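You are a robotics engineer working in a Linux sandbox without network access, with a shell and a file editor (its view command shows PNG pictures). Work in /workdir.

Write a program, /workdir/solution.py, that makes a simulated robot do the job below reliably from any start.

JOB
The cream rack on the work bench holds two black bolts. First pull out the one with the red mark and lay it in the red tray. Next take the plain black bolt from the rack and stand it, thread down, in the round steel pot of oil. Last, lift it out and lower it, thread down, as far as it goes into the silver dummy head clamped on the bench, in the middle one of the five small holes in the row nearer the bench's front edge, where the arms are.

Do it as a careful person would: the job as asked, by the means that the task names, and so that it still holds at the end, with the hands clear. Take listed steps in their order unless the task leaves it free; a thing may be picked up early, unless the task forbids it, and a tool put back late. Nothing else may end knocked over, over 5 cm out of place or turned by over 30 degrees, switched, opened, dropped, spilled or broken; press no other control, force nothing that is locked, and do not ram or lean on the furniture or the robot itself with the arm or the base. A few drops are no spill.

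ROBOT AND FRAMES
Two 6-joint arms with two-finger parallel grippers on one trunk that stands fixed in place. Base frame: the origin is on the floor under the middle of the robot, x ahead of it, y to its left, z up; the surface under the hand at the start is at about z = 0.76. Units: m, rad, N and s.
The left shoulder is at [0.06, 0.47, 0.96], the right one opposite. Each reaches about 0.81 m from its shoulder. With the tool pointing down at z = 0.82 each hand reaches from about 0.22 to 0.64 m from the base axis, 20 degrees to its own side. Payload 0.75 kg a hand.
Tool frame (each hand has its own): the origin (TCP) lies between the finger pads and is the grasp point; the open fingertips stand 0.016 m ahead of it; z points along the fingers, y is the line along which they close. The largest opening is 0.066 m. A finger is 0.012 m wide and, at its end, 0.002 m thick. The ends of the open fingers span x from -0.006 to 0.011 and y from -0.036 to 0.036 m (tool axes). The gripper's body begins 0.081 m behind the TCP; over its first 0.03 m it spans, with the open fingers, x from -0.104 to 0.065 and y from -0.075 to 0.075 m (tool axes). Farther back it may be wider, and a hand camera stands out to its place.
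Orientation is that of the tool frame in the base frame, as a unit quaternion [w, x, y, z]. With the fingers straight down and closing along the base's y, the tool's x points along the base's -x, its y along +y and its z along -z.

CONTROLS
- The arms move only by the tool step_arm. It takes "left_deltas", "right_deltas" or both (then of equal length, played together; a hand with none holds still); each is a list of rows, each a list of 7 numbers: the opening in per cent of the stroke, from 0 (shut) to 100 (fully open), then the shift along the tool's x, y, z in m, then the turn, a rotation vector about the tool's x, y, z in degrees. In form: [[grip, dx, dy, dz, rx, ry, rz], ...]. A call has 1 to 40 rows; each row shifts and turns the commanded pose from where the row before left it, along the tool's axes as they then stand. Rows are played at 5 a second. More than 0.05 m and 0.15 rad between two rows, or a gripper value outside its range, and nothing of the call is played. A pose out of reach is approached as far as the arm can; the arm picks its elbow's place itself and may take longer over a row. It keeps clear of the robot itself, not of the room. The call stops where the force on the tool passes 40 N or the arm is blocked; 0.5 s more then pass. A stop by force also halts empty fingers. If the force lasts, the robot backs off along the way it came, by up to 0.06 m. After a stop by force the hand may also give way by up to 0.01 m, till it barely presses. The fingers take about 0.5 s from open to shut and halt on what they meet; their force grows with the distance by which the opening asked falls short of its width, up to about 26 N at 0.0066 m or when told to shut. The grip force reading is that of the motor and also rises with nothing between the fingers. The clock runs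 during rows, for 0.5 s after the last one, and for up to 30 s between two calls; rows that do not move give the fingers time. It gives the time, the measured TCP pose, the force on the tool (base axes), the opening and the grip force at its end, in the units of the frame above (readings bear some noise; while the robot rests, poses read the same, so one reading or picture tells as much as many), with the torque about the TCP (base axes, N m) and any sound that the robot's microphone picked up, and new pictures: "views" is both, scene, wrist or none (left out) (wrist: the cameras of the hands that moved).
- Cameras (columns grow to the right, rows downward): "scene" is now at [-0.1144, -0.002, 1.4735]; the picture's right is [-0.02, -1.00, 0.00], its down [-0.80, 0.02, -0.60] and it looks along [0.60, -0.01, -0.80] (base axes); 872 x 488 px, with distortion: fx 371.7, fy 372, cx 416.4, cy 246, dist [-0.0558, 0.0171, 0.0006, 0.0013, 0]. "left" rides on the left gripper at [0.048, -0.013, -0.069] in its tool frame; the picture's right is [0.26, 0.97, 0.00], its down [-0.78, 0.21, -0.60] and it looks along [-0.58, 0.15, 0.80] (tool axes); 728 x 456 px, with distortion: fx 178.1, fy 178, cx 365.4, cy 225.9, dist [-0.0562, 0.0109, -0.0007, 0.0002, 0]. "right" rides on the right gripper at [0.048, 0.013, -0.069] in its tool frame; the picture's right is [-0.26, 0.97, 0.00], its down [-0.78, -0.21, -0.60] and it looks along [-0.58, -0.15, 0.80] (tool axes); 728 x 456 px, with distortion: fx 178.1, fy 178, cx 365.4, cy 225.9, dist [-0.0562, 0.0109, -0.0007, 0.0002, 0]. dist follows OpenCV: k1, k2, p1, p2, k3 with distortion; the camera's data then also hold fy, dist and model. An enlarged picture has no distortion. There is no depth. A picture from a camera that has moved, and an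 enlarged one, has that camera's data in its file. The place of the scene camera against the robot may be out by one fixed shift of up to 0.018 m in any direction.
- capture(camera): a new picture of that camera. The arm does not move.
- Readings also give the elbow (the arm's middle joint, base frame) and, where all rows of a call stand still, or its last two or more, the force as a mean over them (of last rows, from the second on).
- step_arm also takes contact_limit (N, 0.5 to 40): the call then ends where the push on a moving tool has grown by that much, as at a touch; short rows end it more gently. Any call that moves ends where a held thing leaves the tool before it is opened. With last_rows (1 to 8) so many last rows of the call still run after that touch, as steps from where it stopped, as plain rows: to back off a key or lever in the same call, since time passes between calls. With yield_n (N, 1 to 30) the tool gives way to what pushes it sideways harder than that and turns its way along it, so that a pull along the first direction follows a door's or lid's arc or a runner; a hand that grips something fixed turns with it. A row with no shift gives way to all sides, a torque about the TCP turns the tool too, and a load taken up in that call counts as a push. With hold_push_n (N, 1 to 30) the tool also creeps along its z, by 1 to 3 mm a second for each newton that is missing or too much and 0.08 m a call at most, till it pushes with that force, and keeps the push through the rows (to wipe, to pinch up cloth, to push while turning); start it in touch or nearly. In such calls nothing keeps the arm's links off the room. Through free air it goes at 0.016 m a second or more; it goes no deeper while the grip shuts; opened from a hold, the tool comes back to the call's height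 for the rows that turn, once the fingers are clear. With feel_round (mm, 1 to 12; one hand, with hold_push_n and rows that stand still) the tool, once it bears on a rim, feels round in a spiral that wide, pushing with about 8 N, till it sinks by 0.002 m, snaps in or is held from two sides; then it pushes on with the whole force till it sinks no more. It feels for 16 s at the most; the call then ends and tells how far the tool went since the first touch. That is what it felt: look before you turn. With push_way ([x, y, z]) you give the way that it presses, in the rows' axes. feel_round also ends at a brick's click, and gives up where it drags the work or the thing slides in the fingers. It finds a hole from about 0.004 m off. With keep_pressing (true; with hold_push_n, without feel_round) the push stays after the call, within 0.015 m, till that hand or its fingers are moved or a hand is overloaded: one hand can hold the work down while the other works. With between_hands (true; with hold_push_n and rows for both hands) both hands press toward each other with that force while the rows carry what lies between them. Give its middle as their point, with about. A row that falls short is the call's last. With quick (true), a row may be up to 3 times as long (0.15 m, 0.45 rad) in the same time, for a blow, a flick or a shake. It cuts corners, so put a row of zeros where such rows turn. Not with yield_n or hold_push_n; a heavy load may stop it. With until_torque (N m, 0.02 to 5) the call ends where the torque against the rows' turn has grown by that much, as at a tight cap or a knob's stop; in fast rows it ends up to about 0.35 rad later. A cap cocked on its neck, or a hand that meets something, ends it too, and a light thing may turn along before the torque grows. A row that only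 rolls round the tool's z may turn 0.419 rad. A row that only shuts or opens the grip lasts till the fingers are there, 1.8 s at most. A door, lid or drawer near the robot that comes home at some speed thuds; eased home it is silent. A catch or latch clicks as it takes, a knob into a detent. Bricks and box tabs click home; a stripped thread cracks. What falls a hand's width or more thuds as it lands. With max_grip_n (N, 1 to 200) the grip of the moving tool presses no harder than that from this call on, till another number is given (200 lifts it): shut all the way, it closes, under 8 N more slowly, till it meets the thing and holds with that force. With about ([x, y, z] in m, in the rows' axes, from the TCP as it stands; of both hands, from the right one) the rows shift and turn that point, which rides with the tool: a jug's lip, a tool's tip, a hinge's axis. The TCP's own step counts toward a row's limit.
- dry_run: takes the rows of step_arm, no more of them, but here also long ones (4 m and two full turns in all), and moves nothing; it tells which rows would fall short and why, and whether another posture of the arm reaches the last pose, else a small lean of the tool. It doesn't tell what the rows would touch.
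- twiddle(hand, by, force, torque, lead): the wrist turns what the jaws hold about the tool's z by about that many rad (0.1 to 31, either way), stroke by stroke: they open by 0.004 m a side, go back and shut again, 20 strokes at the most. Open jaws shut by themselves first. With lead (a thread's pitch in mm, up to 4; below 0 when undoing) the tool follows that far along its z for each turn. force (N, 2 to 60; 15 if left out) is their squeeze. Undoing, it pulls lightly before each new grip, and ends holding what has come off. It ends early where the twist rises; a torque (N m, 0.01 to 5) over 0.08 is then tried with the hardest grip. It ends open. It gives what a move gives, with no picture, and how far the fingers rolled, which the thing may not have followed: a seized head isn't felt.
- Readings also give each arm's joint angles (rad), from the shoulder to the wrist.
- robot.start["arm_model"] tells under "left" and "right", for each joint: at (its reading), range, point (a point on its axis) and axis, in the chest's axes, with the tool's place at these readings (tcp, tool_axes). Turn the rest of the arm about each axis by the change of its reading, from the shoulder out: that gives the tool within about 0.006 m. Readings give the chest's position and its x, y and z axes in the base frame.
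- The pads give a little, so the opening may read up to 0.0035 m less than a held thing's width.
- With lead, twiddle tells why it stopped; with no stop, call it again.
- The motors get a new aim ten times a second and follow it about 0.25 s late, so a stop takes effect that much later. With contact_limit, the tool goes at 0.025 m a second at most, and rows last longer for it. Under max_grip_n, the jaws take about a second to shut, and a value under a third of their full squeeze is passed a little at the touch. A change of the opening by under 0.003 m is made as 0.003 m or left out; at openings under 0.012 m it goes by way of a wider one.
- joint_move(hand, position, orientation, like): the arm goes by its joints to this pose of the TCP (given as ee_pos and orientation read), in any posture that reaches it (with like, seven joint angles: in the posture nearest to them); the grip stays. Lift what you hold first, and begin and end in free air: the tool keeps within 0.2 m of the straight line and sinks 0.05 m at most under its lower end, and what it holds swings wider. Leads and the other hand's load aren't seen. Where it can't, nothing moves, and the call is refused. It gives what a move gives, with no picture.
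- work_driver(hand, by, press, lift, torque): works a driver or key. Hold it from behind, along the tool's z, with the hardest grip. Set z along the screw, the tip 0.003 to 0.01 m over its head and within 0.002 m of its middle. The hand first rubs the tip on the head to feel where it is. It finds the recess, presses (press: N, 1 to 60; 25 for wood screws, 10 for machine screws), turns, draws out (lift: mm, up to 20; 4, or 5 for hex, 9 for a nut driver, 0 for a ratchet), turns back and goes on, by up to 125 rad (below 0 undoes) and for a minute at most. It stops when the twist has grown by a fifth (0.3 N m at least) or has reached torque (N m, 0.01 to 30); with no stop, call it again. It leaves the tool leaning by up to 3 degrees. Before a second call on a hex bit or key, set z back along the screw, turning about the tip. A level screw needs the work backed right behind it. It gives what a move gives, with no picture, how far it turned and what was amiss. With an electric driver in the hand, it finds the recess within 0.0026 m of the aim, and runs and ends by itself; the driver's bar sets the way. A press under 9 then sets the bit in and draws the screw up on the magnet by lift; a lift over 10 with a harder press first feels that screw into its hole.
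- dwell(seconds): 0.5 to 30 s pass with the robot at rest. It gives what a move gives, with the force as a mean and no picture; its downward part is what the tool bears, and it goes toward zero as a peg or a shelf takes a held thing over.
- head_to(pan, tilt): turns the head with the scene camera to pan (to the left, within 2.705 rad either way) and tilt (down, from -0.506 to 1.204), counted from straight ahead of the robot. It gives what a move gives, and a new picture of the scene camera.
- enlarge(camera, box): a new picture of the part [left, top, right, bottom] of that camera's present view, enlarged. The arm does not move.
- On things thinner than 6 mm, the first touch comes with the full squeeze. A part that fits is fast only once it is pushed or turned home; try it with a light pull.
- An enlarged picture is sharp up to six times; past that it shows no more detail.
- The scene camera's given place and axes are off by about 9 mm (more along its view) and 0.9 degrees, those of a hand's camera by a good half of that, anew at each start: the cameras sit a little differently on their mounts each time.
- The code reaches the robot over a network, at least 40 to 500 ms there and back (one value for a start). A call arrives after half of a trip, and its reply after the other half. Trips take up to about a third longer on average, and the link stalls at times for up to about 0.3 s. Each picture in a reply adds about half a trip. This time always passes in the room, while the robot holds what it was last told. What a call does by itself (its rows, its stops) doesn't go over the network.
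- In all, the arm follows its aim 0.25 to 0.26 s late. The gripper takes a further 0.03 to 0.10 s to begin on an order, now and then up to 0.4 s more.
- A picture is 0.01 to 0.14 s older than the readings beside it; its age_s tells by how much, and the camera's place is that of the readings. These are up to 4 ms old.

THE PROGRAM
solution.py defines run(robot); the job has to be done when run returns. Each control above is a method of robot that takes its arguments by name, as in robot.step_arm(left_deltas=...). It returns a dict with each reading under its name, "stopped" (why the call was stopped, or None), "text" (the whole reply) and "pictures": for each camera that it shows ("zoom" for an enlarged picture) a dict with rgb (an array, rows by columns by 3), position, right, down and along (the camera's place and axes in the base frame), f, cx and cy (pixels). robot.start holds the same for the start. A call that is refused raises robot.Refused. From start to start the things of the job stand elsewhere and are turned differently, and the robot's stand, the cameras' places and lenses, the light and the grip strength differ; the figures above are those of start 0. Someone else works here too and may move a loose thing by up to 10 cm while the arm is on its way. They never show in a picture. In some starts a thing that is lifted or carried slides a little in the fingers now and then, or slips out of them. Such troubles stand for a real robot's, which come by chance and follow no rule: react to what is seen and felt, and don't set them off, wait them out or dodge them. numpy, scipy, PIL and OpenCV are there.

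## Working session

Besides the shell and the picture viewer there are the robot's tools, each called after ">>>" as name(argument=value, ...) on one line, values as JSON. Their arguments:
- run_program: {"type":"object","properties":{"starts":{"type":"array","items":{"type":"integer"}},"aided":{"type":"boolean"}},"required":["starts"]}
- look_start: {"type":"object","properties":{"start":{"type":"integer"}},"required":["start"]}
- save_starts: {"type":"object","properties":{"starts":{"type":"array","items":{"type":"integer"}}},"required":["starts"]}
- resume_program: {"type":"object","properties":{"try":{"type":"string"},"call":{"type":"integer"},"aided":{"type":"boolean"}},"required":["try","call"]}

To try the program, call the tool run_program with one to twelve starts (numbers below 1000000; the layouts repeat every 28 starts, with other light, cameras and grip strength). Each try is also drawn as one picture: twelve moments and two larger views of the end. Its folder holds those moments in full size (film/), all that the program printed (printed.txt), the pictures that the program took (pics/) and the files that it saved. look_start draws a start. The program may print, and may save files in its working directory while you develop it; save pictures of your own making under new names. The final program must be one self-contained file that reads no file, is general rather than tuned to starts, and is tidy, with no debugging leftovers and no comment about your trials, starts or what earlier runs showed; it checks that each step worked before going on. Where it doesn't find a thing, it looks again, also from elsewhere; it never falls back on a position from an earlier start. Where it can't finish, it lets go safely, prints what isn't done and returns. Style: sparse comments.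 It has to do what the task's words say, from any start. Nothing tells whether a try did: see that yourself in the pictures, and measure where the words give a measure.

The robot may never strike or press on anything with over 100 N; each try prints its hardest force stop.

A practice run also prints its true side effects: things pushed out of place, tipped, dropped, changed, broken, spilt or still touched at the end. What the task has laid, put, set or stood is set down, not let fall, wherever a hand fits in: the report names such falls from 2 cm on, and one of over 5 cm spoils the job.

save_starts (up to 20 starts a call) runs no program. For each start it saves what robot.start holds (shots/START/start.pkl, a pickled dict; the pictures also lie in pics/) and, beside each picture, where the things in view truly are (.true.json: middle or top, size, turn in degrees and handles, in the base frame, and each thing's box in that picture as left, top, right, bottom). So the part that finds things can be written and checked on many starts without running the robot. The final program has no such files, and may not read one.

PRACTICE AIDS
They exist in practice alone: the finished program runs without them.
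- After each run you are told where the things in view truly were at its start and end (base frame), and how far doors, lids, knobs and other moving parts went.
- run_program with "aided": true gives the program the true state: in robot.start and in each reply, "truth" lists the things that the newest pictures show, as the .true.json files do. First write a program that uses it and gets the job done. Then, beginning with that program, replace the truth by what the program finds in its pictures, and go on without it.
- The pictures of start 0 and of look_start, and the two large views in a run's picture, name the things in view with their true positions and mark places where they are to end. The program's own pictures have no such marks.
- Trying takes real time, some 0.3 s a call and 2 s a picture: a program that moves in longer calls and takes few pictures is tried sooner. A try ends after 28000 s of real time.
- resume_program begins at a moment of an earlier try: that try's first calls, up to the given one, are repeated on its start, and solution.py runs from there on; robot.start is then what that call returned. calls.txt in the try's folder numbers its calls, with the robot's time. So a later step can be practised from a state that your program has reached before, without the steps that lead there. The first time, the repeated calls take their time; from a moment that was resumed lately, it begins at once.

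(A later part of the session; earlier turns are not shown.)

```bash
cd /workdir && sed -n 1,460p solution.py
```

```text
"""Put the red-marked bolt in the tray, oil the plain bolt and set it in the dummy head.

The arms and cameras are calibrated on the hole patterns of the head and the rack.
All places are in the frame that this gives: the base frame with the bench at BENCH.
"""
import contextlib
import functools
import itertools
from collections import namedtuple

import cv2
import numpy as np
from scipy.ndimage import map_coordinates
from scipy.optimize import least_squares
from scipy.spatial.transform import Rotation
from scipy.special import expit

UP = np.array([0.0, 0.0, 1.0])
DEG = np.pi / 180

# Sizes of the things, in m.
BENCH = 0.76
BENCH_MIDDLE, BENCH_HALF = np.array([0.5, 0.1, BENCH]), np.array([0.34, 0.7, 0.2])
HEAD_TOP, RACK_TOP = BENCH + 0.114, BENCH + 0.06
RACK_FLOOR = BENCH + 0.006
HOLE_DEPTH = 0.102
BOLT_LENGTH, SHANK_LENGTH, THREAD_LENGTH = 0.142, 0.129, 0.04
BOLT_ENDS = np.outer((0, BOLT_LENGTH), UP)
POT_RIM, POT_FLOOR, POT_RADIUS = BENCH + 0.06, BENCH + 0.004, 0.039
OIL_LEVEL, OIL_RADIUS = BENCH + 0.008, 0.036
TRAY_RIM, TRAY_FLOOR, TRAY_HALF, TRAY_DRAFT = BENCH + 0.04, BENCH + 0.004, np.array([0.085, 0.055]), 0.04
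# Holes as x, y, z and radius, from the middle of the top face.
HOLES = {
    'head': np.array([(0, 0.096 * k, 0, 0.0265) for k in (-1.5, -0.5, 0.5, 1.5)]
                     + [(x, 0.096 * k, -0.001, 0.0057) for x in (-0.0477, 0.0477) for k in range(-2, 3)]),
    'rack': np.array([(0.05 * k, y, 0, 0.0063) for k in range(-2, 3) for y in (-0.022, 0.022)]),
}

# The robot. Joint angles are kept with the right arm's signs and without the fixed third joint.
HANDS = ('right', 'left')
OTHER = {'right': 'left', 'left': 'right'}
SHOULDER = {'right': np.array([0.06, -0.47, 0.96]), 'left': np.array([0.06, 0.47, 0.96])}
SIGN = {'right': np.ones(6), 'left': np.array([-1, 1, 1, -1, 1, -1.0])}
ELBOW_OFFSET, UPPER_ARM, FOREARM, HAND_LENGTH = 0.05955, 0.3, 0.3, 0.1998
LOWEST = np.array([-2.3, -1.75, 0.62, -2.99, -1.77, -2.99])
HIGHEST = np.array([2.3, 1.19, 3.05, 2.99, 2.14, 2.99])
STROKE = 0.066


class Trouble(Exception):
    """A step did not work."""


# ---------------------------------------------------------------- geometry

def unit(v):
    v = np.asarray(v, float)
    return v / np.linalg.norm(v, axis=-1, keepdims=True)


def turn(vector):
    return cv2.Rodrigues(np.array(vector, float))[0]


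def rotvec(R):
    return Rotation.from_matrix(R).as_rotvec()


def frame(p=(0, 0, 0), R=None):
    T = np.eye(4)
    T[:3, 3] = p
    if R is not None:
        T[:3, :3] = R
    return T


def inverse(T):
    return frame(-T[:3, :3].T @ T[:3, 3], T[:3, :3].T)


def apply(T, points):
    return np.asarray(points) @ T[:3, :3].T + T[:3, 3]


def nudge(six):
    return frame(six[:3], turn(six[3:]))


def gap(A, B):
    """Shift and turn from pose A to pose B, in A's axes."""
    D = inverse(A) @ B
    return np.r_[D[:3, 3], rotvec(D[:3, :3])]


def shifted(T, v):
    return frame(T[:3, 3] + v, T[:3, :3])


def between(A, B, part):
    return A @ nudge(gap(A, B) * part)


def flat(azimuth):
    azimuth = np.asarray(azimuth, float)
    return np.stack([np.cos(azimuth), np.sin(azimuth), 0 * azimuth], -1)


def bearing(hand, p):
    return np.arctan2(p[1] - SHOULDER[hand][1], p[0] - SHOULDER[hand][0])


def pointing(p, azimuth, pitch, roll=0.0):
    """Tool pose whose fingers point along the azimuth and down by the pitch."""
    return frame(p, turn(azimuth * UP) @ turn([0, np.pi / 2 + pitch, 0]) @ turn(roll * UP))


def along(p, axis):
    return pointing(p, np.arctan2(axis[1], axis[0]), -np.arcsin(axis[2]))


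def slopes(function, x, step=1e-5):
    y = function(x)
    return np.column_stack([(function(x + step * e) - y) / step for e in np.eye(len(x))])


# ---------------------------------------------------------------- kinematics

def links(hand, q, extra=(0, 0, 0)):
    """Frames of the upper arm (at the shoulder), the forearm (at the elbow) and the tool."""
    upper = frame(SHOULDER[hand], turn([0, 0, q[0]]) @ turn([0, q[1], 0]))
    fore = upper @ frame([ELBOW_OFFSET, 0, UPPER_ARM + extra[0]], turn([0, q[2], 0]))
    wrist = turn([0, 0, q[3]]) @ turn([0, q[4], 0]) @ turn([0, 0, q[5]])
    tool = fore @ frame((FOREARM + extra[1]) * UP + (HAND_LENGTH + extra[2]) * wrist[:, 2], wrist)
    return upper, fore, tool


def forward(hand, q):
    return links(hand, q)[2]


def gravity_load(hand, q):
    """Rough torque of the arm's own weight about each joint."""
    upper, fore, tool = links(hand, q)
    wrist = apply(fore, FOREARM * UP)
    masses = [(1, 0.8, apply(upper, 0.2 * UP)), (2, 0.8, apply(fore, 0.19 * UP)), (5, 0.75, apply(tool, -0.11 * UP))]
    axes = [UP, upper[:3, 1], upper[:3, 1], fore[:3, 2], fore[:3, :3] @ [-np.sin(q[3]), np.cos(q[3]), 0], tool[:3, 2]]
    pivots = [upper[:3, 3], upper[:3, 3], fore[:3, 3], wrist, wrist, wrist]
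    load = np.zeros(6)
    for j, (axis, pivot) in enumerate(zip(axes, pivots)):
        lever = sum(mass * (centre - pivot) for last, mass, centre in masses if last >= j)
        load[j] = 9.81 * (axis[1] * lever[0] - axis[0] * lever[1])
    return load


def postures(hand, T, margin=0.08):
    """The elbow-up joint angles, that far within the joints' ranges, that put the tool at T."""
    w = T[:3, 3] - HAND_LENGTH * T[:3, 2] - SHOULDER[hand]
    span, upper = np.linalg.norm(w), np.hypot(ELBOW_OFFSET, UPPER_ARM)
    if not 0.05 < span < upper + FOREARM:
        return []
    bend = np.arctan2(ELBOW_OFFSET, UPPER_ARM)
    shoulder = np.arccos(w[2] / span) - np.arccos((upper ** 2 + span ** 2 - FOREARM ** 2) / (2 * upper * span)) - bend
    elbow = np.arccos((span ** 2 - upper ** 2 - FOREARM ** 2) / (2 * upper * FOREARM)) + bend
    waist = np.arctan2(w[1], w[0])
    R = (turn([0, 0, waist]) @ turn([0, shoulder + elbow, 0])).T @ T[:3, :3]
    found = []
    for s in (1, -1):
        q = np.array([waist, shoulder, elbow, np.arctan2(s * R[1, 2], s * R[0, 2]),
                      s * np.arccos(np.clip(R[2, 2], -1, 1)), np.arctan2(s * R[2, 1], -s * R[2, 0])])
        if (q > LOWEST + margin).all() and (q < HIGHEST - margin).all():
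            found.append(q)
    return found


def posture_near(hand, T, q, margin=0.08):
    return min(postures(hand, T, margin), key=lambda c: np.abs(c - q).sum(), default=None)


# ---------------------------------------------------------------- clearance

def box(T, low, high):
    low, high = np.array(low, float), np.array(high, float)
    return T @ frame((low + high) / 2), (high - low) / 2


def lattice(low, high, spacing):
    counts = np.ceil((np.array(high) - low) / spacing).astype(int) + 1
    return np.array(list(itertools.product(*map(np.linspace, low, high, counts))))


# Sections through a finger: z, least x, greatest x, thickness.
FINGER = np.array([(17, -3, 8, 1), (5, -8, 10, 7), (-8, -13, 13, 13), (-21, -18, 16, 19), (-35, -23, 19, 25),
                   (-50, -29, 27, 28), (-61, -26, 25, 28), (-72, -22, 22, 28)]) / 1000
ARM_PARTS = (((-0.03, -0.035, 0.06), (0.09, 0.035, 0.33)), ((-0.035, -0.04, -0.03), (0.035, 0.04, 0.32)))
FOREARM_POINTS = lattice(*ARM_PARTS[1], 0.045)


def palm_parts(hand):
    side = 0.013 if hand == 'right' else -0.013
    return [((-0.026, -0.077, -0.102), (0.022, 0.077, -0.071)),
            ((-0.117, -0.03, -0.14), (-0.03, 0.03, -0.093)),
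            ((0.022, side - 0.013, -0.09), (0.066, side + 0.013, -0.074)),
            ((0.044, side - 0.013, -0.074), (0.056, side + 0.013, -0.066)),
            ((-0.04, -0.035, -0.2), (0.033, 0.035, -0.102))]


def hand_boxes(hand, T, width):
    parts = palm_parts(hand)
    sections = np.vstack([np.linspace(FINGER[0], FINGER[3], 8), FINGER[4:]])
    for pair in zip(sections, sections[1:]):
        (far, back, _, _), (near, _, front, thick) = np.min(pair, 0), np.max(pair, 0)
        parts += [((back, width / 2, far), (front, width / 2 + thick, near)),
                  ((back, -width / 2 - thick, far), (front, -width / 2, near))]
    return [box(T, *part) for part in parts]


def arm_boxes(hand, frames, width):
    return [box(T, *part) for T, part in zip(frames, ARM_PARTS)] + hand_boxes(hand, frames[2], width)


@functools.cache
def hand_points(hand, millimetres):
    half = millimetres / 2000
    fingers = [lattice((back, half, z), (front, half + thick, z), 0.015) for z, back, front, thick in FINGER]
    palm = [lattice(*part, 0.02) for part in palm_parts(hand)]
    return np.vstack([*fingers, *(f * [1, -1, 1] for f in fingers), *palm])


def arm_points(hand, frames, width):
    return np.vstack([apply(frames[2], hand_points(hand, round(1000 * width))), apply(frames[1], FOREARM_POINTS)])


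def clearance(points, boxes):
    """Least distance of the points from the boxes; below zero inside."""
    least = 1.0
    middle = points.mean(0)
    radius = np.linalg.norm(points - middle, axis=1).max()
    for T, half in boxes:
        if np.linalg.norm(np.maximum(np.abs((middle - T[:3, 3]) @ T[:3, :3]) - half, 0)) > radius + min(least, 0.05):
            continue
        d = np.abs((points - T[:3, 3]) @ T[:3, :3]) - half
        least = min(least, (np.linalg.norm(np.maximum(d, 0), axis=1) + np.minimum(d.max(1), 0)).min())
    return least


# ---------------------------------------------------------------- pictures

class View:
    """A picture with its camera's pose: x to the right, y down, z along the view."""

    def __init__(self, camera, picture):
        self.camera = camera
        self.rgb = np.asarray(picture['rgb'])
        self.grey = self.rgb.mean(2).astype(np.float32)
        self.f = np.array([picture['f'], picture.get('fy', picture['f'])], float)
        self.centre = np.array([picture['cx'], picture['cy']], float)
        self.dist = np.array(picture.get('dist', np.zeros(5)), float)
        U, _, V = np.linalg.svd(np.column_stack([picture['right'], picture['down'], picture['along']]))
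        self.reading = frame(picture['position'], U @ V)
        self.pose = self.reading
        self.arms = []
        self.screen([], [])

    @property
    def eye(self):
        return self.pose[:3, 3]

    def project(self, points, pose=None):
        pose = self.pose if pose is None else pose
        d = (np.asarray(points) - pose[:3, 3]) @ pose[:3, :3]
        depth = np.maximum(d[..., 2], 0.3 * np.hypot(d[..., 0], d[..., 1]) + 1e-6)
        x, y = d[..., 0] / depth, d[..., 1] / depth
        k1, k2, p1, p2, k3 = self.dist
        r2 = x * x + y * y
        k = 1 + r2 * (k1 + r2 * (k2 + r2 * k3))
        return np.stack([x * k + 2 * p1 * x * y + p2 * (r2 + 2 * x * x),
                         y * k + 2 * p2 * x * y + p1 * (r2 + 2 * y * y)], -1) * self.f + self.centre

    def rays(self, pixels):
        K = np.array([[self.f[0], 0, self.centre[0]], [0, self.f[1], self.centre[1]], [0, 0, 1]])
        xy = cv2.undistortPointsIter(np.array(pixels, float).reshape(-1, 1, 2), K, self.dist, None, None,
                                     (cv2.TERM_CRITERIA_COUNT, 30, 0)).reshape(-1, 2)
        return unit(np.c_[xy, np.ones(len(xy))]) @ self.pose[:3, :3].T

    def on_level(self, pixels, z):
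        rays = self.rays(pixels)
        return self.eye + rays * (z - self.eye[2]) / np.minimum(rays[:, 2:], -0.02)

    def scale(self, points):
        """Pixels per metre at the points."""
        return self.f[0] / np.maximum((np.asarray(points) - self.eye) @ self.pose[:3, 2], 0.02)

    def shows(self, points, border=0):
        uv = self.project(points)
        return ((uv >= border) & (uv <= np.array(self.grey.shape[::-1]) - 1 - border)).all(-1)

    def tones(self):
        """Logarithm of the colours, with the picture's usual grey as zero."""
        tones = np.log(blurred(self.rgb.astype(np.float32), 0.7) + 15)
        pale = (self.grey > np.percentile(self.grey, 40)) & (np.ptp(tones, axis=2) < 0.35)
        return tones - np.median(tones[pale] if pale.any() else tones[0], axis=0)

    def steel(self):
        """How well each pixel's colour suits a bolt, from 0 to 1: grey, or amber with oil."""
        return expit((0.25 - np.abs(self.tones @ np.float32([-0.75, 1, -0.25]))) / 0.04)

    def keep_changes(self, earlier):
        """Rule out bolts where an earlier view from the same place looks the same."""
        pixels = np.moveaxis(np.mgrid[:self.grey.shape[0], :self.grey.shape[1]][::-1], 0, -1)
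        before = pick(earlier.tones, earlier.project(self.on_level(pixels, BENCH)).reshape(pixels.shape))
        change = blurred(self.tones, 0.7 * self.f[0] / earlier.f[0]) - before
        change = np.abs(change - np.median(change, axis=(0, 1))).max(2)
        self.steel = self.steel * expit((change - 0.2) / 0.04)
        return self

    def screen(self, solid, dark):
        """Note what hides things: solid boxes what lies behind them, dark ones and the arms all along the ray."""
        rows, columns = np.mgrid[2:self.grey.shape[0] + 2:4, 2:self.grey.shape[1] + 2:4]
        rays = self.rays(np.stack([columns, rows], -1))
        free = np.where(ray_lengths(self.eye, rays, dark + self.arms) < 9, 0, ray_lengths(self.eye, rays, solid))
        self.free = np.pad(free.reshape(rows.shape), 1)
        return self

    def sees(self, points, pixels=None):
        pixels = self.project(points) if pixels is None else pixels
        cell = np.clip(pixels // 4 + 1, 0, np.array(self.free.shape[::-1]) - 1).astype(int)
        return np.linalg.norm(points - self.eye, axis=-1) < self.free[cell[..., 1], cell[..., 0]]

    def step(self, inside, outside, stations):
        """How much these pairs of pixels look like a bolt's edge, from 0 to 1: dark steel, or thread amber with oil."""
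        red, green, blue = np.moveaxis(pick(self.tones, outside) - pick(self.tones, inside), -1, 0)
        glint = np.where(stations > SHANK_LENGTH, -0.5, -0.2) * green
        step = np.maximum(np.maximum(red, green), blue)
        step = np.maximum(step, np.where(stations < THREAD_LENGTH, blue - red, glint))
        return np.maximum(step, 0) / (np.abs(step) + 0.4)


def ray_lengths(eye, rays, boxes):
    lengths = np.full(len(rays), 9.0)
    for T, half in boxes:
        start, way = (eye - T[:3, 3]) @ T[:3, :3], rays @ T[:3, :3] + 1e-9
        near, far = ((s * half * np.sign(way) - start) / way for s in (-1, 1))
        near = near.max(1)
        lengths = np.where((near > 0.025) & (near < far.min(1)), np.minimum(lengths, near), lengths)
    return lengths


def sample(image, pixels):
    return map_coordinates(image, [pixels[..., 1], pixels[..., 0]], order=1, cval=np.nan)


def pick(image, pixels):
    return cv2.remap(image, pixels.astype(np.float32), None, cv2.INTER_LINEAR, borderMode=cv2.BORDER_REPLICATE)


def blurred(image, sigma):
    return cv2.GaussianBlur(image, (0, 0), max(sigma, 0.5))


def brightening_edges(grey, pixels, normals, reach):
    """Along each normal, the offset of the sharpest step from dark to bright, and its height."""
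    offsets = np.arange(-reach - 1.5, reach + 1.51, 0.5)
    profile = np.nan_to_num(sample(grey, pixels[:, None] + offsets[:, None] * normals[:, None]), nan=-1e4)
    rise = profile[:, 4:] - profile[:, :-4]
    offsets = offsets[2:-2]
    peak = rise.argmax(1)
    height = rise.max(1)
    weight = np.clip(rise - 0.6 * height[:, None], 1e-9, None) * (np.abs(offsets - offsets[peak, None]) < 2.1)
    sound = (profile.min(1) >= 0) & (peak > 0) & (peak < len(offsets) - 1)
    return weight @ offsets / weight.sum(1), np.where(sound, height, 0)


def dark_spots(view):
    """Dark ellipses on a bright ground, as column, row and long diameter."""
    grey = blurred(view.grey, 0.6)
    ring = np.linspace(0, 2 * np.pi, 16, endpoint=False)
    spots = []
    for level in (45, 65, 90, 120, 150):
        for outline in cv2.findContours((grey < level).astype(np.uint8), cv2.RETR_LIST, cv2.CHAIN_APPROX_NONE)[0]:
            area = -cv2.contourArea(outline, True)
            if len(outline) < 5 or area <= 0:
                continue
            middle, (short, long), angle = cv2.fitEllipse(outline)
            if not 2 < long < 400 or short < 0.15 * long:
                continue
            if abs(area / (np.pi * short * long / 4) - 1) > (0.1 if area > 40 else 0.35):
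                continue
            around = np.c_[(0.6 * short + 2.5) * np.cos(ring), (0.6 * long + 2.5) * np.sin(ring)]
            outside = sample(grey, middle + around @ turn(angle * DEG * UP)[:2, :2].T)
            inside = sample(grey, np.array([middle]))[0]
            if np.percentile(outside, 20) > max(1.5 * inside, 70):
                spots.append((abs(level - (inside + np.median(outside)) / 2), *middle, long + 1, short + 1))
    kept = []
    for _, u, v, long, short in sorted(spots):
        if all(np.hypot(u - k[0], v - k[1]) > 0.4 * short + 1.5 for k in kept):
            kept.append((u, v, long))
    return np.array(kept).reshape(-1, 3)


def find_pattern(views, name, height):
    """Middle and turn of the head's or the rack's hole pattern, wherever it lies on the bench."""
    holes = HOLES[name]
    seen, radii = [], []
    for view in views:
        spots = dark_spots(view)
        if len(spots):
            points = view.on_level(spots[:, :2], height)
            seen.append(points[:, 0] + 1j * points[:, 1])
            radii.append(spots[:, 2] / view.scale(points) / 2)
    if not seen:
        return None
    seen, radii = np.concatenate(seen), np.concatenate(radii)
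    model = holes[:, 0] + 1j * holes[:, 1]
    alike = np.abs(np.log(radii / holes[:, 3:])) < 0.4
    best, found = 0.55 * len(holes), None
    for a, b in itertools.combinations(range(len(holes)), 2):
        for i, j in itertools.product(np.flatnonzero(alike[a]), np.flatnonzero(alike[b])):
            spin = (seen[j] - seen[i]) / (model[b] - model[a])
            if abs(abs(spin) - 1) > 0.07:
                continue
            middle = seen[i] - spin * model[a]
            misses = np.where(alike, np.abs((middle + spin * model)[:, None] - seen), 1).min(1)
            score = np.exp(-(misses / 0.006) ** 2).sum()
            if score > best:
                best, found = score, (middle.real, middle.imag, np.angle(spin ** 2) / 2)
    return found


def match_spots(view, holes, doubt):
    """Pairs of hole and dark spot, for a camera whose direction is in doubt by that angle."""
    spots = dark_spots(view)
    if len(spots) < 3:
        return [], []
    seen, wanted = view.rays(spots[:, :2]), unit(holes[:, :3] - view.eye)
    ratio = spots[:, 2] / (2 * holes[:, 3] * view.scale(holes[:, :3]))[:, None]
    possible = (wanted @ seen.T > np.cos(doubt)) & (ratio > 0.55) & (ratio < 2.2)
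    weight = np.where(holes[:, 3] > 0.01, 2, 1)
    best, pairs = 4.5, ([], [])
    for (a, i), (b, j) in itertools.combinations(zip(*np.nonzero(possible)), 2):
        apart = np.linalg.norm(wanted[a] - wanted[b])
        if apart < 0.1 or abs(np.linalg.norm(seen[i] - seen[j]) - apart) > 0.1 * apart:
            continue
        spin = Rotation.align_vectors(wanted[[a, b]], seen[[i, j]])[0]
        misses = np.where(possible, np.linalg.norm(wanted[:, None] - spin.apply(seen), axis=2), 1)
        score = weight @ np.exp(-(misses.min(1) / 0.015) ** 2)
        if score > best and spin.magnitude() < doubt:
            hit = np.flatnonzero(misses.min(1) < 0.02)
            best, pairs = score, (hit, spots[misses.argmin(1)[hit], :2])
    return pairs


# ---------------------------------------------------------------- calibration

class Calibration:
    """A Kalman filter over the places of the head and the rack and the flaws of arms and cameras."""

    # Shift and tilt of the base, joint offsets, sag under load, link lengths, camera mount.
    ARM_SPREAD = np.r_[[0.003] * 3, [0.25 * DEG] * 2, np.array([0.7, 0.7, 1, 2, 2, 2]) * DEG,
```

View /workdir/runs/050_start3474/film.png

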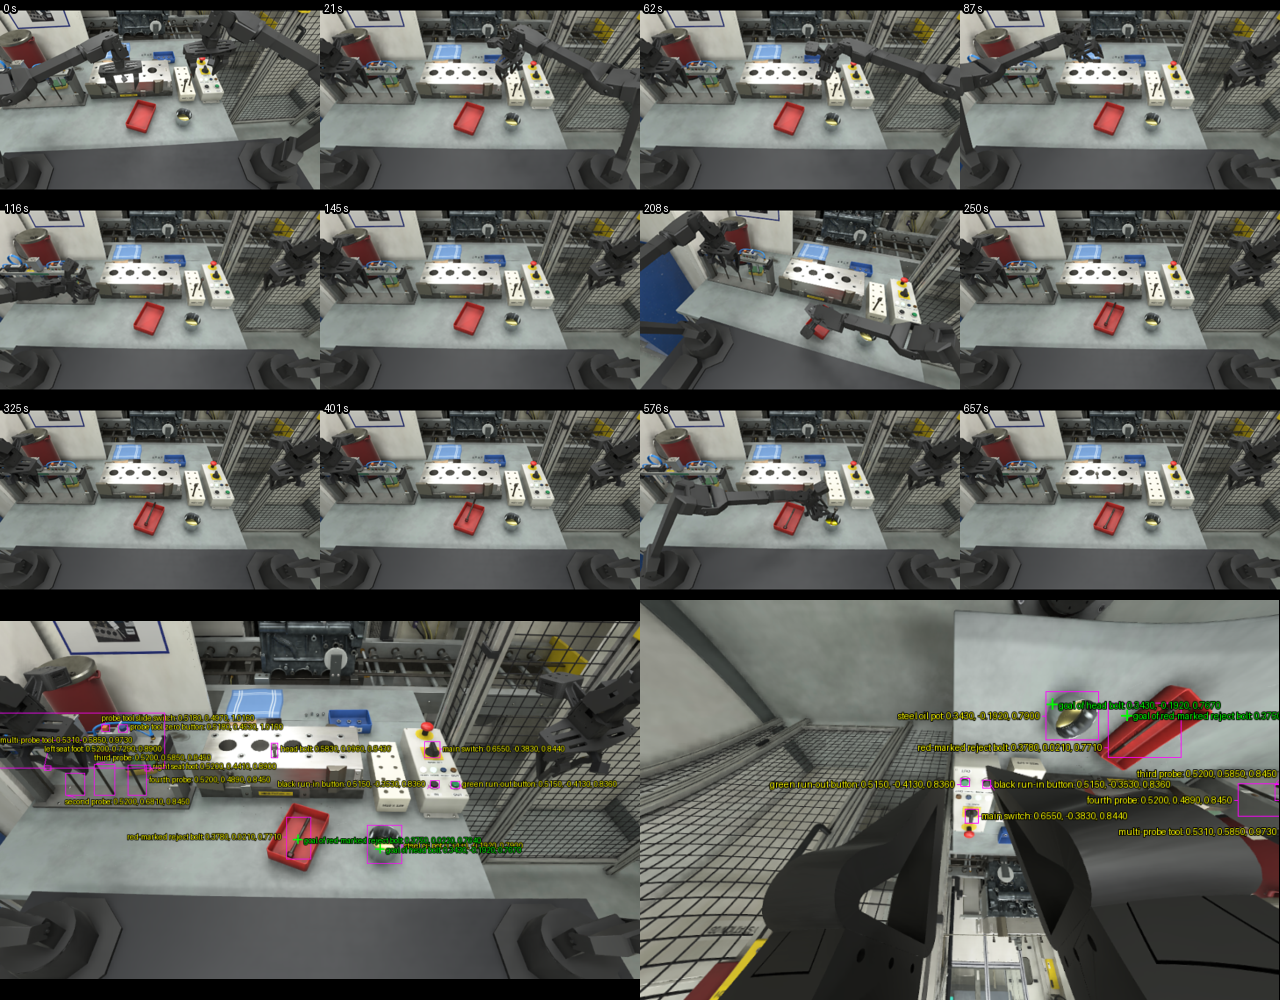

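```bash
cd /workdir && cp solution.py tmp/fallback_050.py && cat runs/050_start3474/printed.txt && ls runs/050_start3474 && cut -c1-170 runs/050_start3474/calls.txt | sed -n 1,200p
```

```text
Trouble: the red-marked bolt does not show where it was let go
Trouble: the red-marked bolt slipped out of the left hand
Trouble: the red-marked bolt slipped out of the left hand
Done
calls.txt
film
film.png
pics
printed.txt
solution.py
1 0.9 s joint_move
2 4.9 s step_arm
3 5.9 s joint_move
4 6.8 s joint_move
5 12.0 s step_arm
6 13.0 s joint_move
7 14.3 s head_to
8 14.6 s enlarge
9 15.0 s enlarge
10 15.5 s enlarge
11 21.0 s step_arm
12 21.9 s joint_move
13 23.2 s dwell
14 23.4 s capture
15 26.5 s step_arm
16 27.4 s joint_move
17 28.7 s dwell
18 28.9 s capture
19 33.3 s step_arm
20 34.2 s joint_move
21 35.5 s dwell
22 35.7 s capture
23 39.9 s step_arm
24 40.9 s joint_move
25 42.1 s dwell
26 42.3 s capture
27 47.1 s step_arm
28 48.0 s joint_move
29 49.3 s dwell
30 49.5 s capture
31 55.1 s step_arm
32 56.0 s joint_move
33 57.3 s dwell
34 57.5 s capture
35 62.1 s step_arm
36 63.1 s joint_move
37 64.4 s dwell
38 64.6 s capture
39 69.4 s step_arm
40 70.3 s joint_move
41 75.2 s step_arm
42 76.1 s joint_move
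43 77.4 s dwell
44 77.6 s capture
45 80.8 s step_arm
46 81.8 s joint_move
47 83.0 s dwell
48 83.2 s capture
49 87.2 s step_arm
50 88.2 s joint_move
51 89.4 s dwell
52 89.7 s capture
53 94.1 s step_arm
54 95.0 s joint_move
55 96.3 s dwell
56 96.5 s capture
57 101.8 s step_arm
58 102.8 s joint_move
59 104.1 s dwell
60 104.3 s capture
61 107.9 s step_arm
62 108.9 s joint_move
63 110.1 s dwell
64 110.3 s capture
65 116.0 s step_arm
66 117.0 s joint_move
67 118.2 s dwell
68 118.4 s capture
69 123.8 s step_arm
70 124.8 s joint_move
71 126.0 s head_to
72 126.3 s enlarge
73 127.2 s enlarge
74 133.8 s enlarge
75 145.0 s step_arm
76 153.7 s step_arm
77 154.6 s joint_move
78 155.8 s dwell
79 156.1 s enlarge
80 156.7 s enlarge
81 160.5 s step_arm
82 162.2 s step_arm
83 163.8 s step_arm
84 166.9 s step_arm
85 176.5 s step_arm
86 177.8 s step_arm
87 178.8 s joint_move
88 180.0 s dwell
89 180.3 s enlarge
90 180.9 s capture
91 182.3 s enlarge
92 183.0 s enlarge
93 192.2 s step_arm
94 193.1 s joint_move
95 194.6 s head_to
96 194.9 s enlarge
97 208.1 s step_arm
98 210.4 s step_arm
99 212.0 s step_arm
100 213.9 s step_arm
101 215.7 s step_arm
102 215.9 s enlarge
103 216.7 s enlarge
104 225.6 s step_arm
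105 226.6 s joint_move
106 227.8 s head_to
107 228.1 s enlarge
108 236.5 s dwell
109 236.8 s enlarge
110 237.3 s enlarge
111 239.1 s enlarge
112 245.5 s enlarge
113 247.3 s dwell
114 247.5 s enlarge
115 249.8 s head_to
116 250.2 s enlarge
117 252.8 s enlarge
118 254.5 s step_arm
119 260.3 s step_arm
120 261.3 s joint_move
121 262.5 s dwell
122 262.8 s enlarge
123 268.7 s step_arm
124 269.7 s joint_move
125 281.6 s step_arm
126 290.1 s step_arm
127 291.0 s joint_move
128 292.3 s dwell
129 292.5 s enlarge
130 293.2 s enlarge
131 297.9 s step_arm
132 299.7 s step_arm
133 301.2 s step_arm
134 303.4 s step_arm
135 304.4 s joint_move
136 313.3 s step_arm
137 314.3 s joint_move
138 314.6 s enlarge
139 320.6 s enlarge
140 322.4 s dwell
141 322.6 s enlarge
142 324.8 s head_to
143 325.1 s enlarge
144 327.6 s enlarge
145 329.7 s step_arm
146 335.5 s step_arm
147 336.6 s joint_move
148 337.8 s dwell
149 338.0 s enlarge
150 344.0 s step_arm
151 345.0 s joint_move
152 357.1 s step_arm
153 365.6 s step_arm
154 366.5 s joint_move
155 367.8 s dwell
156 368.0 s enlarge
157 368.5 s enlarge
158 373.3 s step_arm
159 375.1 s step_arm
160 376.6 s step_arm
161 379.7 s step_arm
162 380.7 s joint_move
163 389.2 s step_arm
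164 390.1 s joint_move
165 390.4 s enlarge
166 396.9 s enlarge
167 398.7 s dwell
168 398.9 s enlarge
169 401.1 s head_to
170 401.5 s enlarge
171 404.4 s enlarge
172 406.6 s step_arm
173 412.7 s step_arm
174 413.6 s joint_move
175 414.9 s dwell
176 415.1 s enlarge
177 421.1 s step_arm
178 422.0 s joint_move
179 434.0 s step_arm
180 442.5 s step_arm
181 443.5 s joint_move
182 444.7 s dwell
183 444.9 s enlarge
184 445.5 s enlarge
185 450.3 s step_arm
186 452.0 s step_arm
187 453.6 s step_arm
188 456.5 s step_arm
189 459.9 s step_arm
190 460.9 s joint_move
191 462.1 s dwell
192 462.3 s enlarge
193 462.9 s capture
194 465.5 s enlarge
195 473.6 s step_arm
196 476.4 s step_arm
197 478.5 s step_arm
198 480.1 s step_arm
199 482.0 s step_arm
200 483.8 s step_arm
```

```bash
cd /workdir && sed -n 955,1280p solution.py
```

```text
# ---------------------------------------------------------------- the cell

class Cell:
    """The robot with what it knows of the bench."""

    # Where the hands go to be calibrated: place from the head, swerve, pitch and roll in degrees.
    SHOWS = ((-0.22, 0.08, 0.16, 0, 85, 0), (-0.25, 0.1, 0.14, 20, 75, 55), (-0.1, 0.0, 0.15, -15, 50, -40),
             (-0.22, -0.02, 0.13, 25, 30, 10), (-0.3, -0.19, 0.13, 35, 55, 0), (-0.26, 0.06, 0.18, -10, 80, -55),
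             (-0.25, 0.17, 0.11, -10, 35, 0), (-0.18, 0.05, 0.15, 0, 60, 30), (-0.3, 0.12, 0.15, 10, 70, 0))

    def __init__(self, robot):
        self.robot = robot
        self.reply = robot.start
        self.cal = Calibration()
        self.arms = {hand: Arm(self, hand) for hand in HANDS}
        self.lens = {name: View(name, picture) for name, picture in robot.start['pictures'].items()}
        self.mount = {hand: inverse(forward(hand, arm.q)) @ self.lens[hand].reading for hand, arm in self.arms.items()}
        self.tray = self.pot = self.bare_bench = None
        self.bolts = {}

    def call(self, control, **arguments):
        self.reply = getattr(self.robot, control)(**arguments)
        for arm in self.arms.values():
            arm.read()
        return self.reply['stopped'] or ('out of reach' if 'out of reach' in self.reply['text'] else None)

    def joints(self, camera):
        return self.arms[camera].q if camera in self.arms else None

    def placed(self, view):
        view.pose = self.cal.camera(view.camera, view.reading, self.joints(view.camera))
        return view

    def turn_head(self, pan, tilt):
        self.call('head_to', pan=pan, tilt=tilt)
        self.lens['scene'] = View('scene', self.reply['pictures']['scene'])
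        return self.placed(self.lens['scene'])

    def aimed(self, camera):
        """The camera's lens at its present pose."""
        if camera in self.arms:
            self.lens[camera].reading = forward(camera, self.arms[camera].q) @ self.mount[camera]
        return self.placed(self.lens[camera])

    def look(self, camera, points=None, margin=0.02):
        """A new picture, enlarged round the points if they fill only a part of it."""
        picture = None
        if points is not None:
            lens = self.aimed(camera)
            points = np.reshape(points, (-1, 3))
            size = np.array(lens.grey.shape[::-1])
            pixels, pad = lens.project(points), margin * lens.scale(points)[:, None]
            low, high = np.clip((pixels - pad).min(0), 0, size), np.clip((pixels + pad).max(0), 0, size)
            half = size / 2 * max(((high - low) / size).max(), 1 / 6)
            if half[0] < 0.4 * size[0]:
                middle = np.clip((low + high) / 2, half, size - half)
                corners = np.r_[middle - half, middle + half].round().astype(int).tolist()
                picture = self.robot.enlarge(camera=camera, box=corners)['pictures']['zoom']
        view = self.placed(View(camera, picture or self.robot.capture(camera=camera)['pictures'][camera]))
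        view.arms = [part for arm in self.arms.values() for part in arm.boxes()]
        return view

    def learn(self, view):
        return self.cal.learn(view, self.joints(view.camera))

    # Obstacles

    def fixtures(self):
        head, rack = self.cal.place('head'), self.cal.place('rack')
        room = np.eye(4)
        return [box(room, (-1, -2, 0), (2, 2, BENCH)),
                box(room, (-0.5, -0.7, 0), (0.185, 0.7, 0.835)),
                *(box(frame(SHOULDER[hand]), (-0.085, -0.085, -0.2), (0.085, 0.085, 0.03)) for hand in HANDS),
                box(head, (-0.1, -0.245, -0.2), (0.12, 0.225, 0)),
                box(head, (-0.125, -0.25, -0.2), (-0.1, 0.25, -0.06)),
                box(head, (-0.125, -0.19, -0.2), (-0.085, -0.12, 0.014)),
                box(head, (-0.125, 0.15, -0.2), (-0.085, 0.25, 0.014)),
                box(head, (-0.19, 0.235, -0.2), (0.2, 0.8, -0.095)),
                box(head, (-0.15, 0.255, -0.2), (0.2, 0.8, 0.185)),
                box(rack, (-0.125, -0.044, -0.1), (0.125, 0.044, 0)),
                box(rack, (-0.125, -0.21, -0.1), (0.16, -0.075, 0.014)),
                box(rack, (-0.105, -0.21, -0.1), (0.16, -0.092, 0.026)),
                box(rack, (0.02, -0.21, -0.1), (0.16, -0.075, 0.07))]

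    def furniture(self, pad=0.006):
        """Boxes round the fixtures, the tray and the pot, whose walls are padded."""
        boxes = self.fixtures()
        if self.tray is not None:
            x, y = TRAY_HALF
            for spin, (a, b) in zip(AZIMUTHS[::9], ((x, y), (y, x)) * 2):
                wall = (a - pad / 2 - 0.001, -b - 1.5 * pad, -0.06), (a + 1.5 * pad + 0.001, b + 1.5 * pad, 0)
                boxes.append(box(self.tray @ spin, *wall))
            boxes.append(box(self.tray, (-x, -y, -0.1), (x, y, TRAY_FLOOR - TRAY_RIM)))
        if self.pot is not None:
            wall = (POT_RADIUS - 0.001 - 2 * pad, -0.011, -0.1), (POT_RADIUS + 0.001, 0.011, 0)
            boxes += [box(self.pot @ spin, *wall) for spin in AZIMUTHS[::3]]
        return boxes

    def obstacles(self, hand=None, spare=None):
        """Boxes round all that this hand has to keep clear of; with no hand, the arms are left out."""
        boxes = self.furniture()
        for bolt in self.bolts.values():
            if bolt is not spare and not (bolt.holder and hand in (None, bolt.holder.hand)):
                boxes += bolt.boxes()
        return boxes + (self.arms[OTHER[hand]].boxes() if hand else [])

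    def room(self, hand, q):
        return clearance(arm_points(hand, links(hand, q), STROKE), self.obstacles(hand))

    def travel(self, arm, goal):
        """Bring the arm to that posture, round what is in the way."""
        boxes = self.obstacles(arm.hand)
        for _ in range(3):
            stops = next(filter(None, (route(arm, goal, boxes, margin) for margin in (0.025, 0.015, 0.007))), None)
            if stops is None:
                raise Trouble(f'the {arm.hand} arm has no free way')
            stop = arm.follow(stops)
            if not stop and np.abs(arm.q - goal).max() < 5 * DEG:
                return arm.anchor(goal)
            if abs(arm.q[4]) < 8 * DEG:  # rows can stick where the wrist is straight
                arm.anchor(np.r_[arm.q[:4], 10 * DEG * np.sign(goal[4]), arm.q[5]])
            elif stop:
                break
            else:
                arm.anchor(arm.q)
        raise Trouble(f'the {arm.hand} arm was stopped on its way')

    def go(self, arm, T, near):
        self.travel(arm, self.cal.joints_for(arm.hand, T, near))

    def park(self, arm):
        if np.abs(arm.q - parking(arm.hand)).max() > 0.05:
            self.travel(arm, parking(arm.hand))

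    def calibrate(self, arm):
        """Show the hand's camera the holes from several sides."""
        side = np.sign(SHOULDER[arm.hand][1])
        head = self.cal.place('head')
        learnt = 0
        for x, y, z, swerve, pitch, roll in self.SHOWS:
            p = apply(head, (x, y if side > 0 else -y - 0.15, z))
            T = pointing(p, bearing(arm.hand, p) + side * swerve * DEG, pitch * DEG, side * roll * DEG)
            q = min(postures(arm.hand, T), key=strain, default=None)
            if q is not None and self.room(arm.hand, q) > 0.035:
                self.travel(arm, q)
                self.call('dwell', seconds=0.5)
                learnt += self.learn(self.look(arm.hand))
            if learnt == 7:
                break
        if learnt < 3:
            raise Trouble(f"the {arm.hand} hand's camera does not find the holes")

    def survey(self):
        """Find the head and the rack with the scene camera."""
        for pan in (0.0, -0.25, 0.25):
            self.turn_head(pan, 0.85)
            views = [self.look('scene', [(0.42, y, 0.83), (0.8, y, 0.87)], 0.03) for y in (-0.25, 0.12)]
            found = {name: find_pattern(views, name, top) for name, top in (('head', HEAD_TOP), ('rack', RACK_TOP))}
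            if all(found.values()):
                break
        else:
            raise Trouble('the dummy head or the rack is not in sight')
        for name, top in (('head', HEAD_TOP), ('rack', RACK_TOP)):
            x, y, yaw = found[name]
            self.cal.x[self.cal.PART[name]] = x, y, top, yaw
        if not self.learn(self.look('scene', self.cal.holes()[:, :3], 0.03)):
            raise Trouble('the holes of the head and the rack cannot be measured')


# ---------------------------------------------------------------- planning

class Bolt:
    """A bolt's frame has its origin at the tip and its z towards the head."""

    def __init__(self, name, pose):
        self.name, self.rest = name, pose
        self.holder = self.in_hand = None
        self.snug = self.lost = self.set_down = self.either_way = False

    @property
    def pose(self):
        return self.holder.tool @ self.in_hand if self.holder else self.rest

    @property
    def ends(self):
        return apply(self.pose, BOLT_ENDS)

    @property
    def lean(self):
        return np.arccos(min(self.pose[2, 2], 1))

    def let_go(self):
        self.rest = self.pose
        self.holder.held = None
        self.holder = None

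    def boxes(self):
        parts = [] if self.lost else [(0.007, 0), (0.009, SHANK_LENGTH - 0.01)]
        return [box(self.pose, (-r, -r, low), (r, r, BOLT_LENGTH)) for r, low in parts]


BOLT_POINTS = lattice((-0.005, -0.005, 0), (0.005, 0.005, BOLT_LENGTH), 0.024)
END_FOR_END = frame(BOLT_LENGTH * UP, turn([0, np.pi, 0]))
AZIMUTHS = np.array([frame(R=turn(angle * DEG * UP)) for angle in range(0, 360, 10)])
OPENING = 0.028
Goal = namedtuple('Goal', 'poses lift opening sight taste', defaults=(OPENING, None, lambda T: 0.0))
Stance = namedtuple('Stance', 'cost hand in_hand tool q opening')


def lying(p, way):
    """The frame of a bolt that lies on a level surface at p, with its head that way."""
    return pointing(p + 0.0075 * UP, np.arctan2(way[1], way[0]), -2 * DEG) @ frame(-BOLT_LENGTH / 2 * UP)


def grip_of(height, slant, ahead):
    """The bolt's frame in that of a tool which holds it so high over its tip, slanting towards the tip."""
    return inverse(pointing(height * UP, 0, slant) @ frame(-ahead * UP))


def backed(T, distance=0.05):
    return T @ frame(-distance * UP)


def strain(q):
    """How awkward a posture is."""
    return (max(0, 1 - abs(q[4]) / (28 * DEG)) * 2 + max(0, 1 - q[2] / (56 * DEG)) * 6
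            + (q[3] / 2) ** 2 + (q[5] / 3) ** 2 + (q[4] / 2.5) ** 2
            + 6 * np.clip(0.25 - np.minimum(q - LOWEST, HIGHEST - q), 0, None).sum())


def refit(tool, in_hand, pose):
    """The tool pose nearest to this one that has the bolt at the pose."""
    x = pose[:3, :3].T @ (tool @ in_hand)[:3, 0]
    return pose @ frame(R=turn(np.arctan2(x[1], x[0]) * UP)) @ inverse(in_hand)


def room_between(given, taken):
    """The room between two hands that face each other on one bolt with these grips."""
    taker = apply(frame(R=turn(np.pi * UP)) @ inverse(taken), hand_points('left', 9))
    return clearance(taker, hand_boxes('right', inverse(given), 0.009))


def best_stance(hand, grips, goal, boxes, reserve=0.0):
    """The best way to have the fingers on a bolt at the goal, with room to back off and to lift, or None.

    Grips, and the goal's poses, come as pairs of a cost and a frame. The reserve, in rad, allows for a grip
    that turns out a little different.
    """
    found = []
    for (grip_cost, in_hand), (pose_cost, pose) in itertools.product(grips, goal.poses):
        tools = pose @ AZIMUTHS @ inverse(in_hand)
        for T in tools[tools[:, 2, 2] < 0.1]:
            found += [(grip_cost + pose_cost + goal.taste(T), strain(q), in_hand, T, q) for q in postures(hand, T)]
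    best = None
    for cost, awkward, in_hand, T, q in sorted(found, key=lambda f: f[0] + f[1]):
        if best and cost + awkward > best.cost:
            break
        ends = T, backed(T), shifted(T, goal.lift / 2), shifted(T, goal.lift)
        way = [posture_near(hand, end, q, 0.08 + reserve) for end in ends]
        if any(w is None or w[4] * np.sign(q[4]) < 11 * DEG + reserve / 2 or np.abs(w - q).max() > 0.8 for w in way):
            continue
        room = 0.02
        for w in way:
            if room > 0:
                points = arm_points(hand, links(hand, w), goal.opening)
                room = min(room, clearance(points, boxes))
        cost += max(map(strain, way)) + 3 * (1 - room / 0.02) ** 2
        if goal.sight is not None:
            eye, target = goal.sight
            cost += 4 * max(0, 1 - np.linalg.norm(np.cross(points - eye, unit(target - eye)), axis=1).min() / 0.04)
        if room > 0.015 * reserve and (best is None or cost < best.cost):
            best = Stance(cost, hand, in_hand, T, q, goal.opening)
    return best


def parking(hand):
    p = np.array([0.29, 0.42 * np.sign(SHOULDER[hand][1]), 1.1])
    return posture_near(hand, pointing(p, bearing(hand, p), 80 * DEG), np.zeros(6))


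def route(arm, goal, boxes, margin):
    """Postures by way of which the arm, with what it holds, swings to the goal that clear of the boxes, or None."""
    hand, start = arm.hand, arm.q

    def survey(q):
        frames = arm.cell.cal.links(hand, q)
        points = arm_points(hand, frames, max(arm.width, arm.opening))
        if arm.held:
            points = np.vstack([points, apply(frames[2] @ arm.held.in_hand, BOLT_POINTS)])
        return frames[2][:3, 3], clearance(points, boxes)

    ends = [survey(start), survey(goal)]

    def clear(q):
        p, room = survey(q)
        return room > min(margin, *(0.7 * min(r, 2 * r) - 0.001 + 10 * margin * np.linalg.norm(p - e) for e, r in ends))

    def length(a, b):
        return np.linalg.norm((a - b) * [0.7, 0.7, 0.5, 0.2, 0.25, 0.15])

    stops = [start, goal, parking(hand)]
    for q, rise, back in itertools.product((start, goal), (0.05, 0.12, 0.2), (0, 0.08)):
        stops.append(posture_near(hand, backed(shifted(forward(hand, q), rise * UP), back), q))
    random = np.random.default_rng(0)
    stops += [np.clip(q + random.normal(0, 0.4, 6), LOWEST + 0.1, HIGHEST - 0.1) for q in (start, goal) * 10]
    stops = stops[:2] + [q for q in stops[2:] if q is not None and clear(q)]

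    @functools.cache
    def free(i, j):
        parts = np.linspace(0, 1, int(length(stops[i], stops[j]) / 0.02) + 3)[1:-1]
        return all(clear(stops[i] + k * (stops[j] - stops[i])) for k in random.permutation(parts))

    chains = [(0, *middle, 1) for n in range(4) for middle in itertools.permutations(range(2, len(stops)), n)
              if n < 3 or middle[1] == 2]
    for chain in sorted(chains, key=lambda c: sum(length(stops[i], stops[j]) + 0.03 for i, j in zip(c, c[1:]))):
        if all(free(i, j) for i, j in zip(chain, chain[1:])):
            return [stops[i] for i in chain[1:]]
    return None


# ---------------------------------------------------------------- handling bolts

class Handler(Cell):
    """Finds, picks up, hands over and carries bolts."""

    # Cost, height over the tip, slant, and how far ahead of the TCP the bolt is.
```

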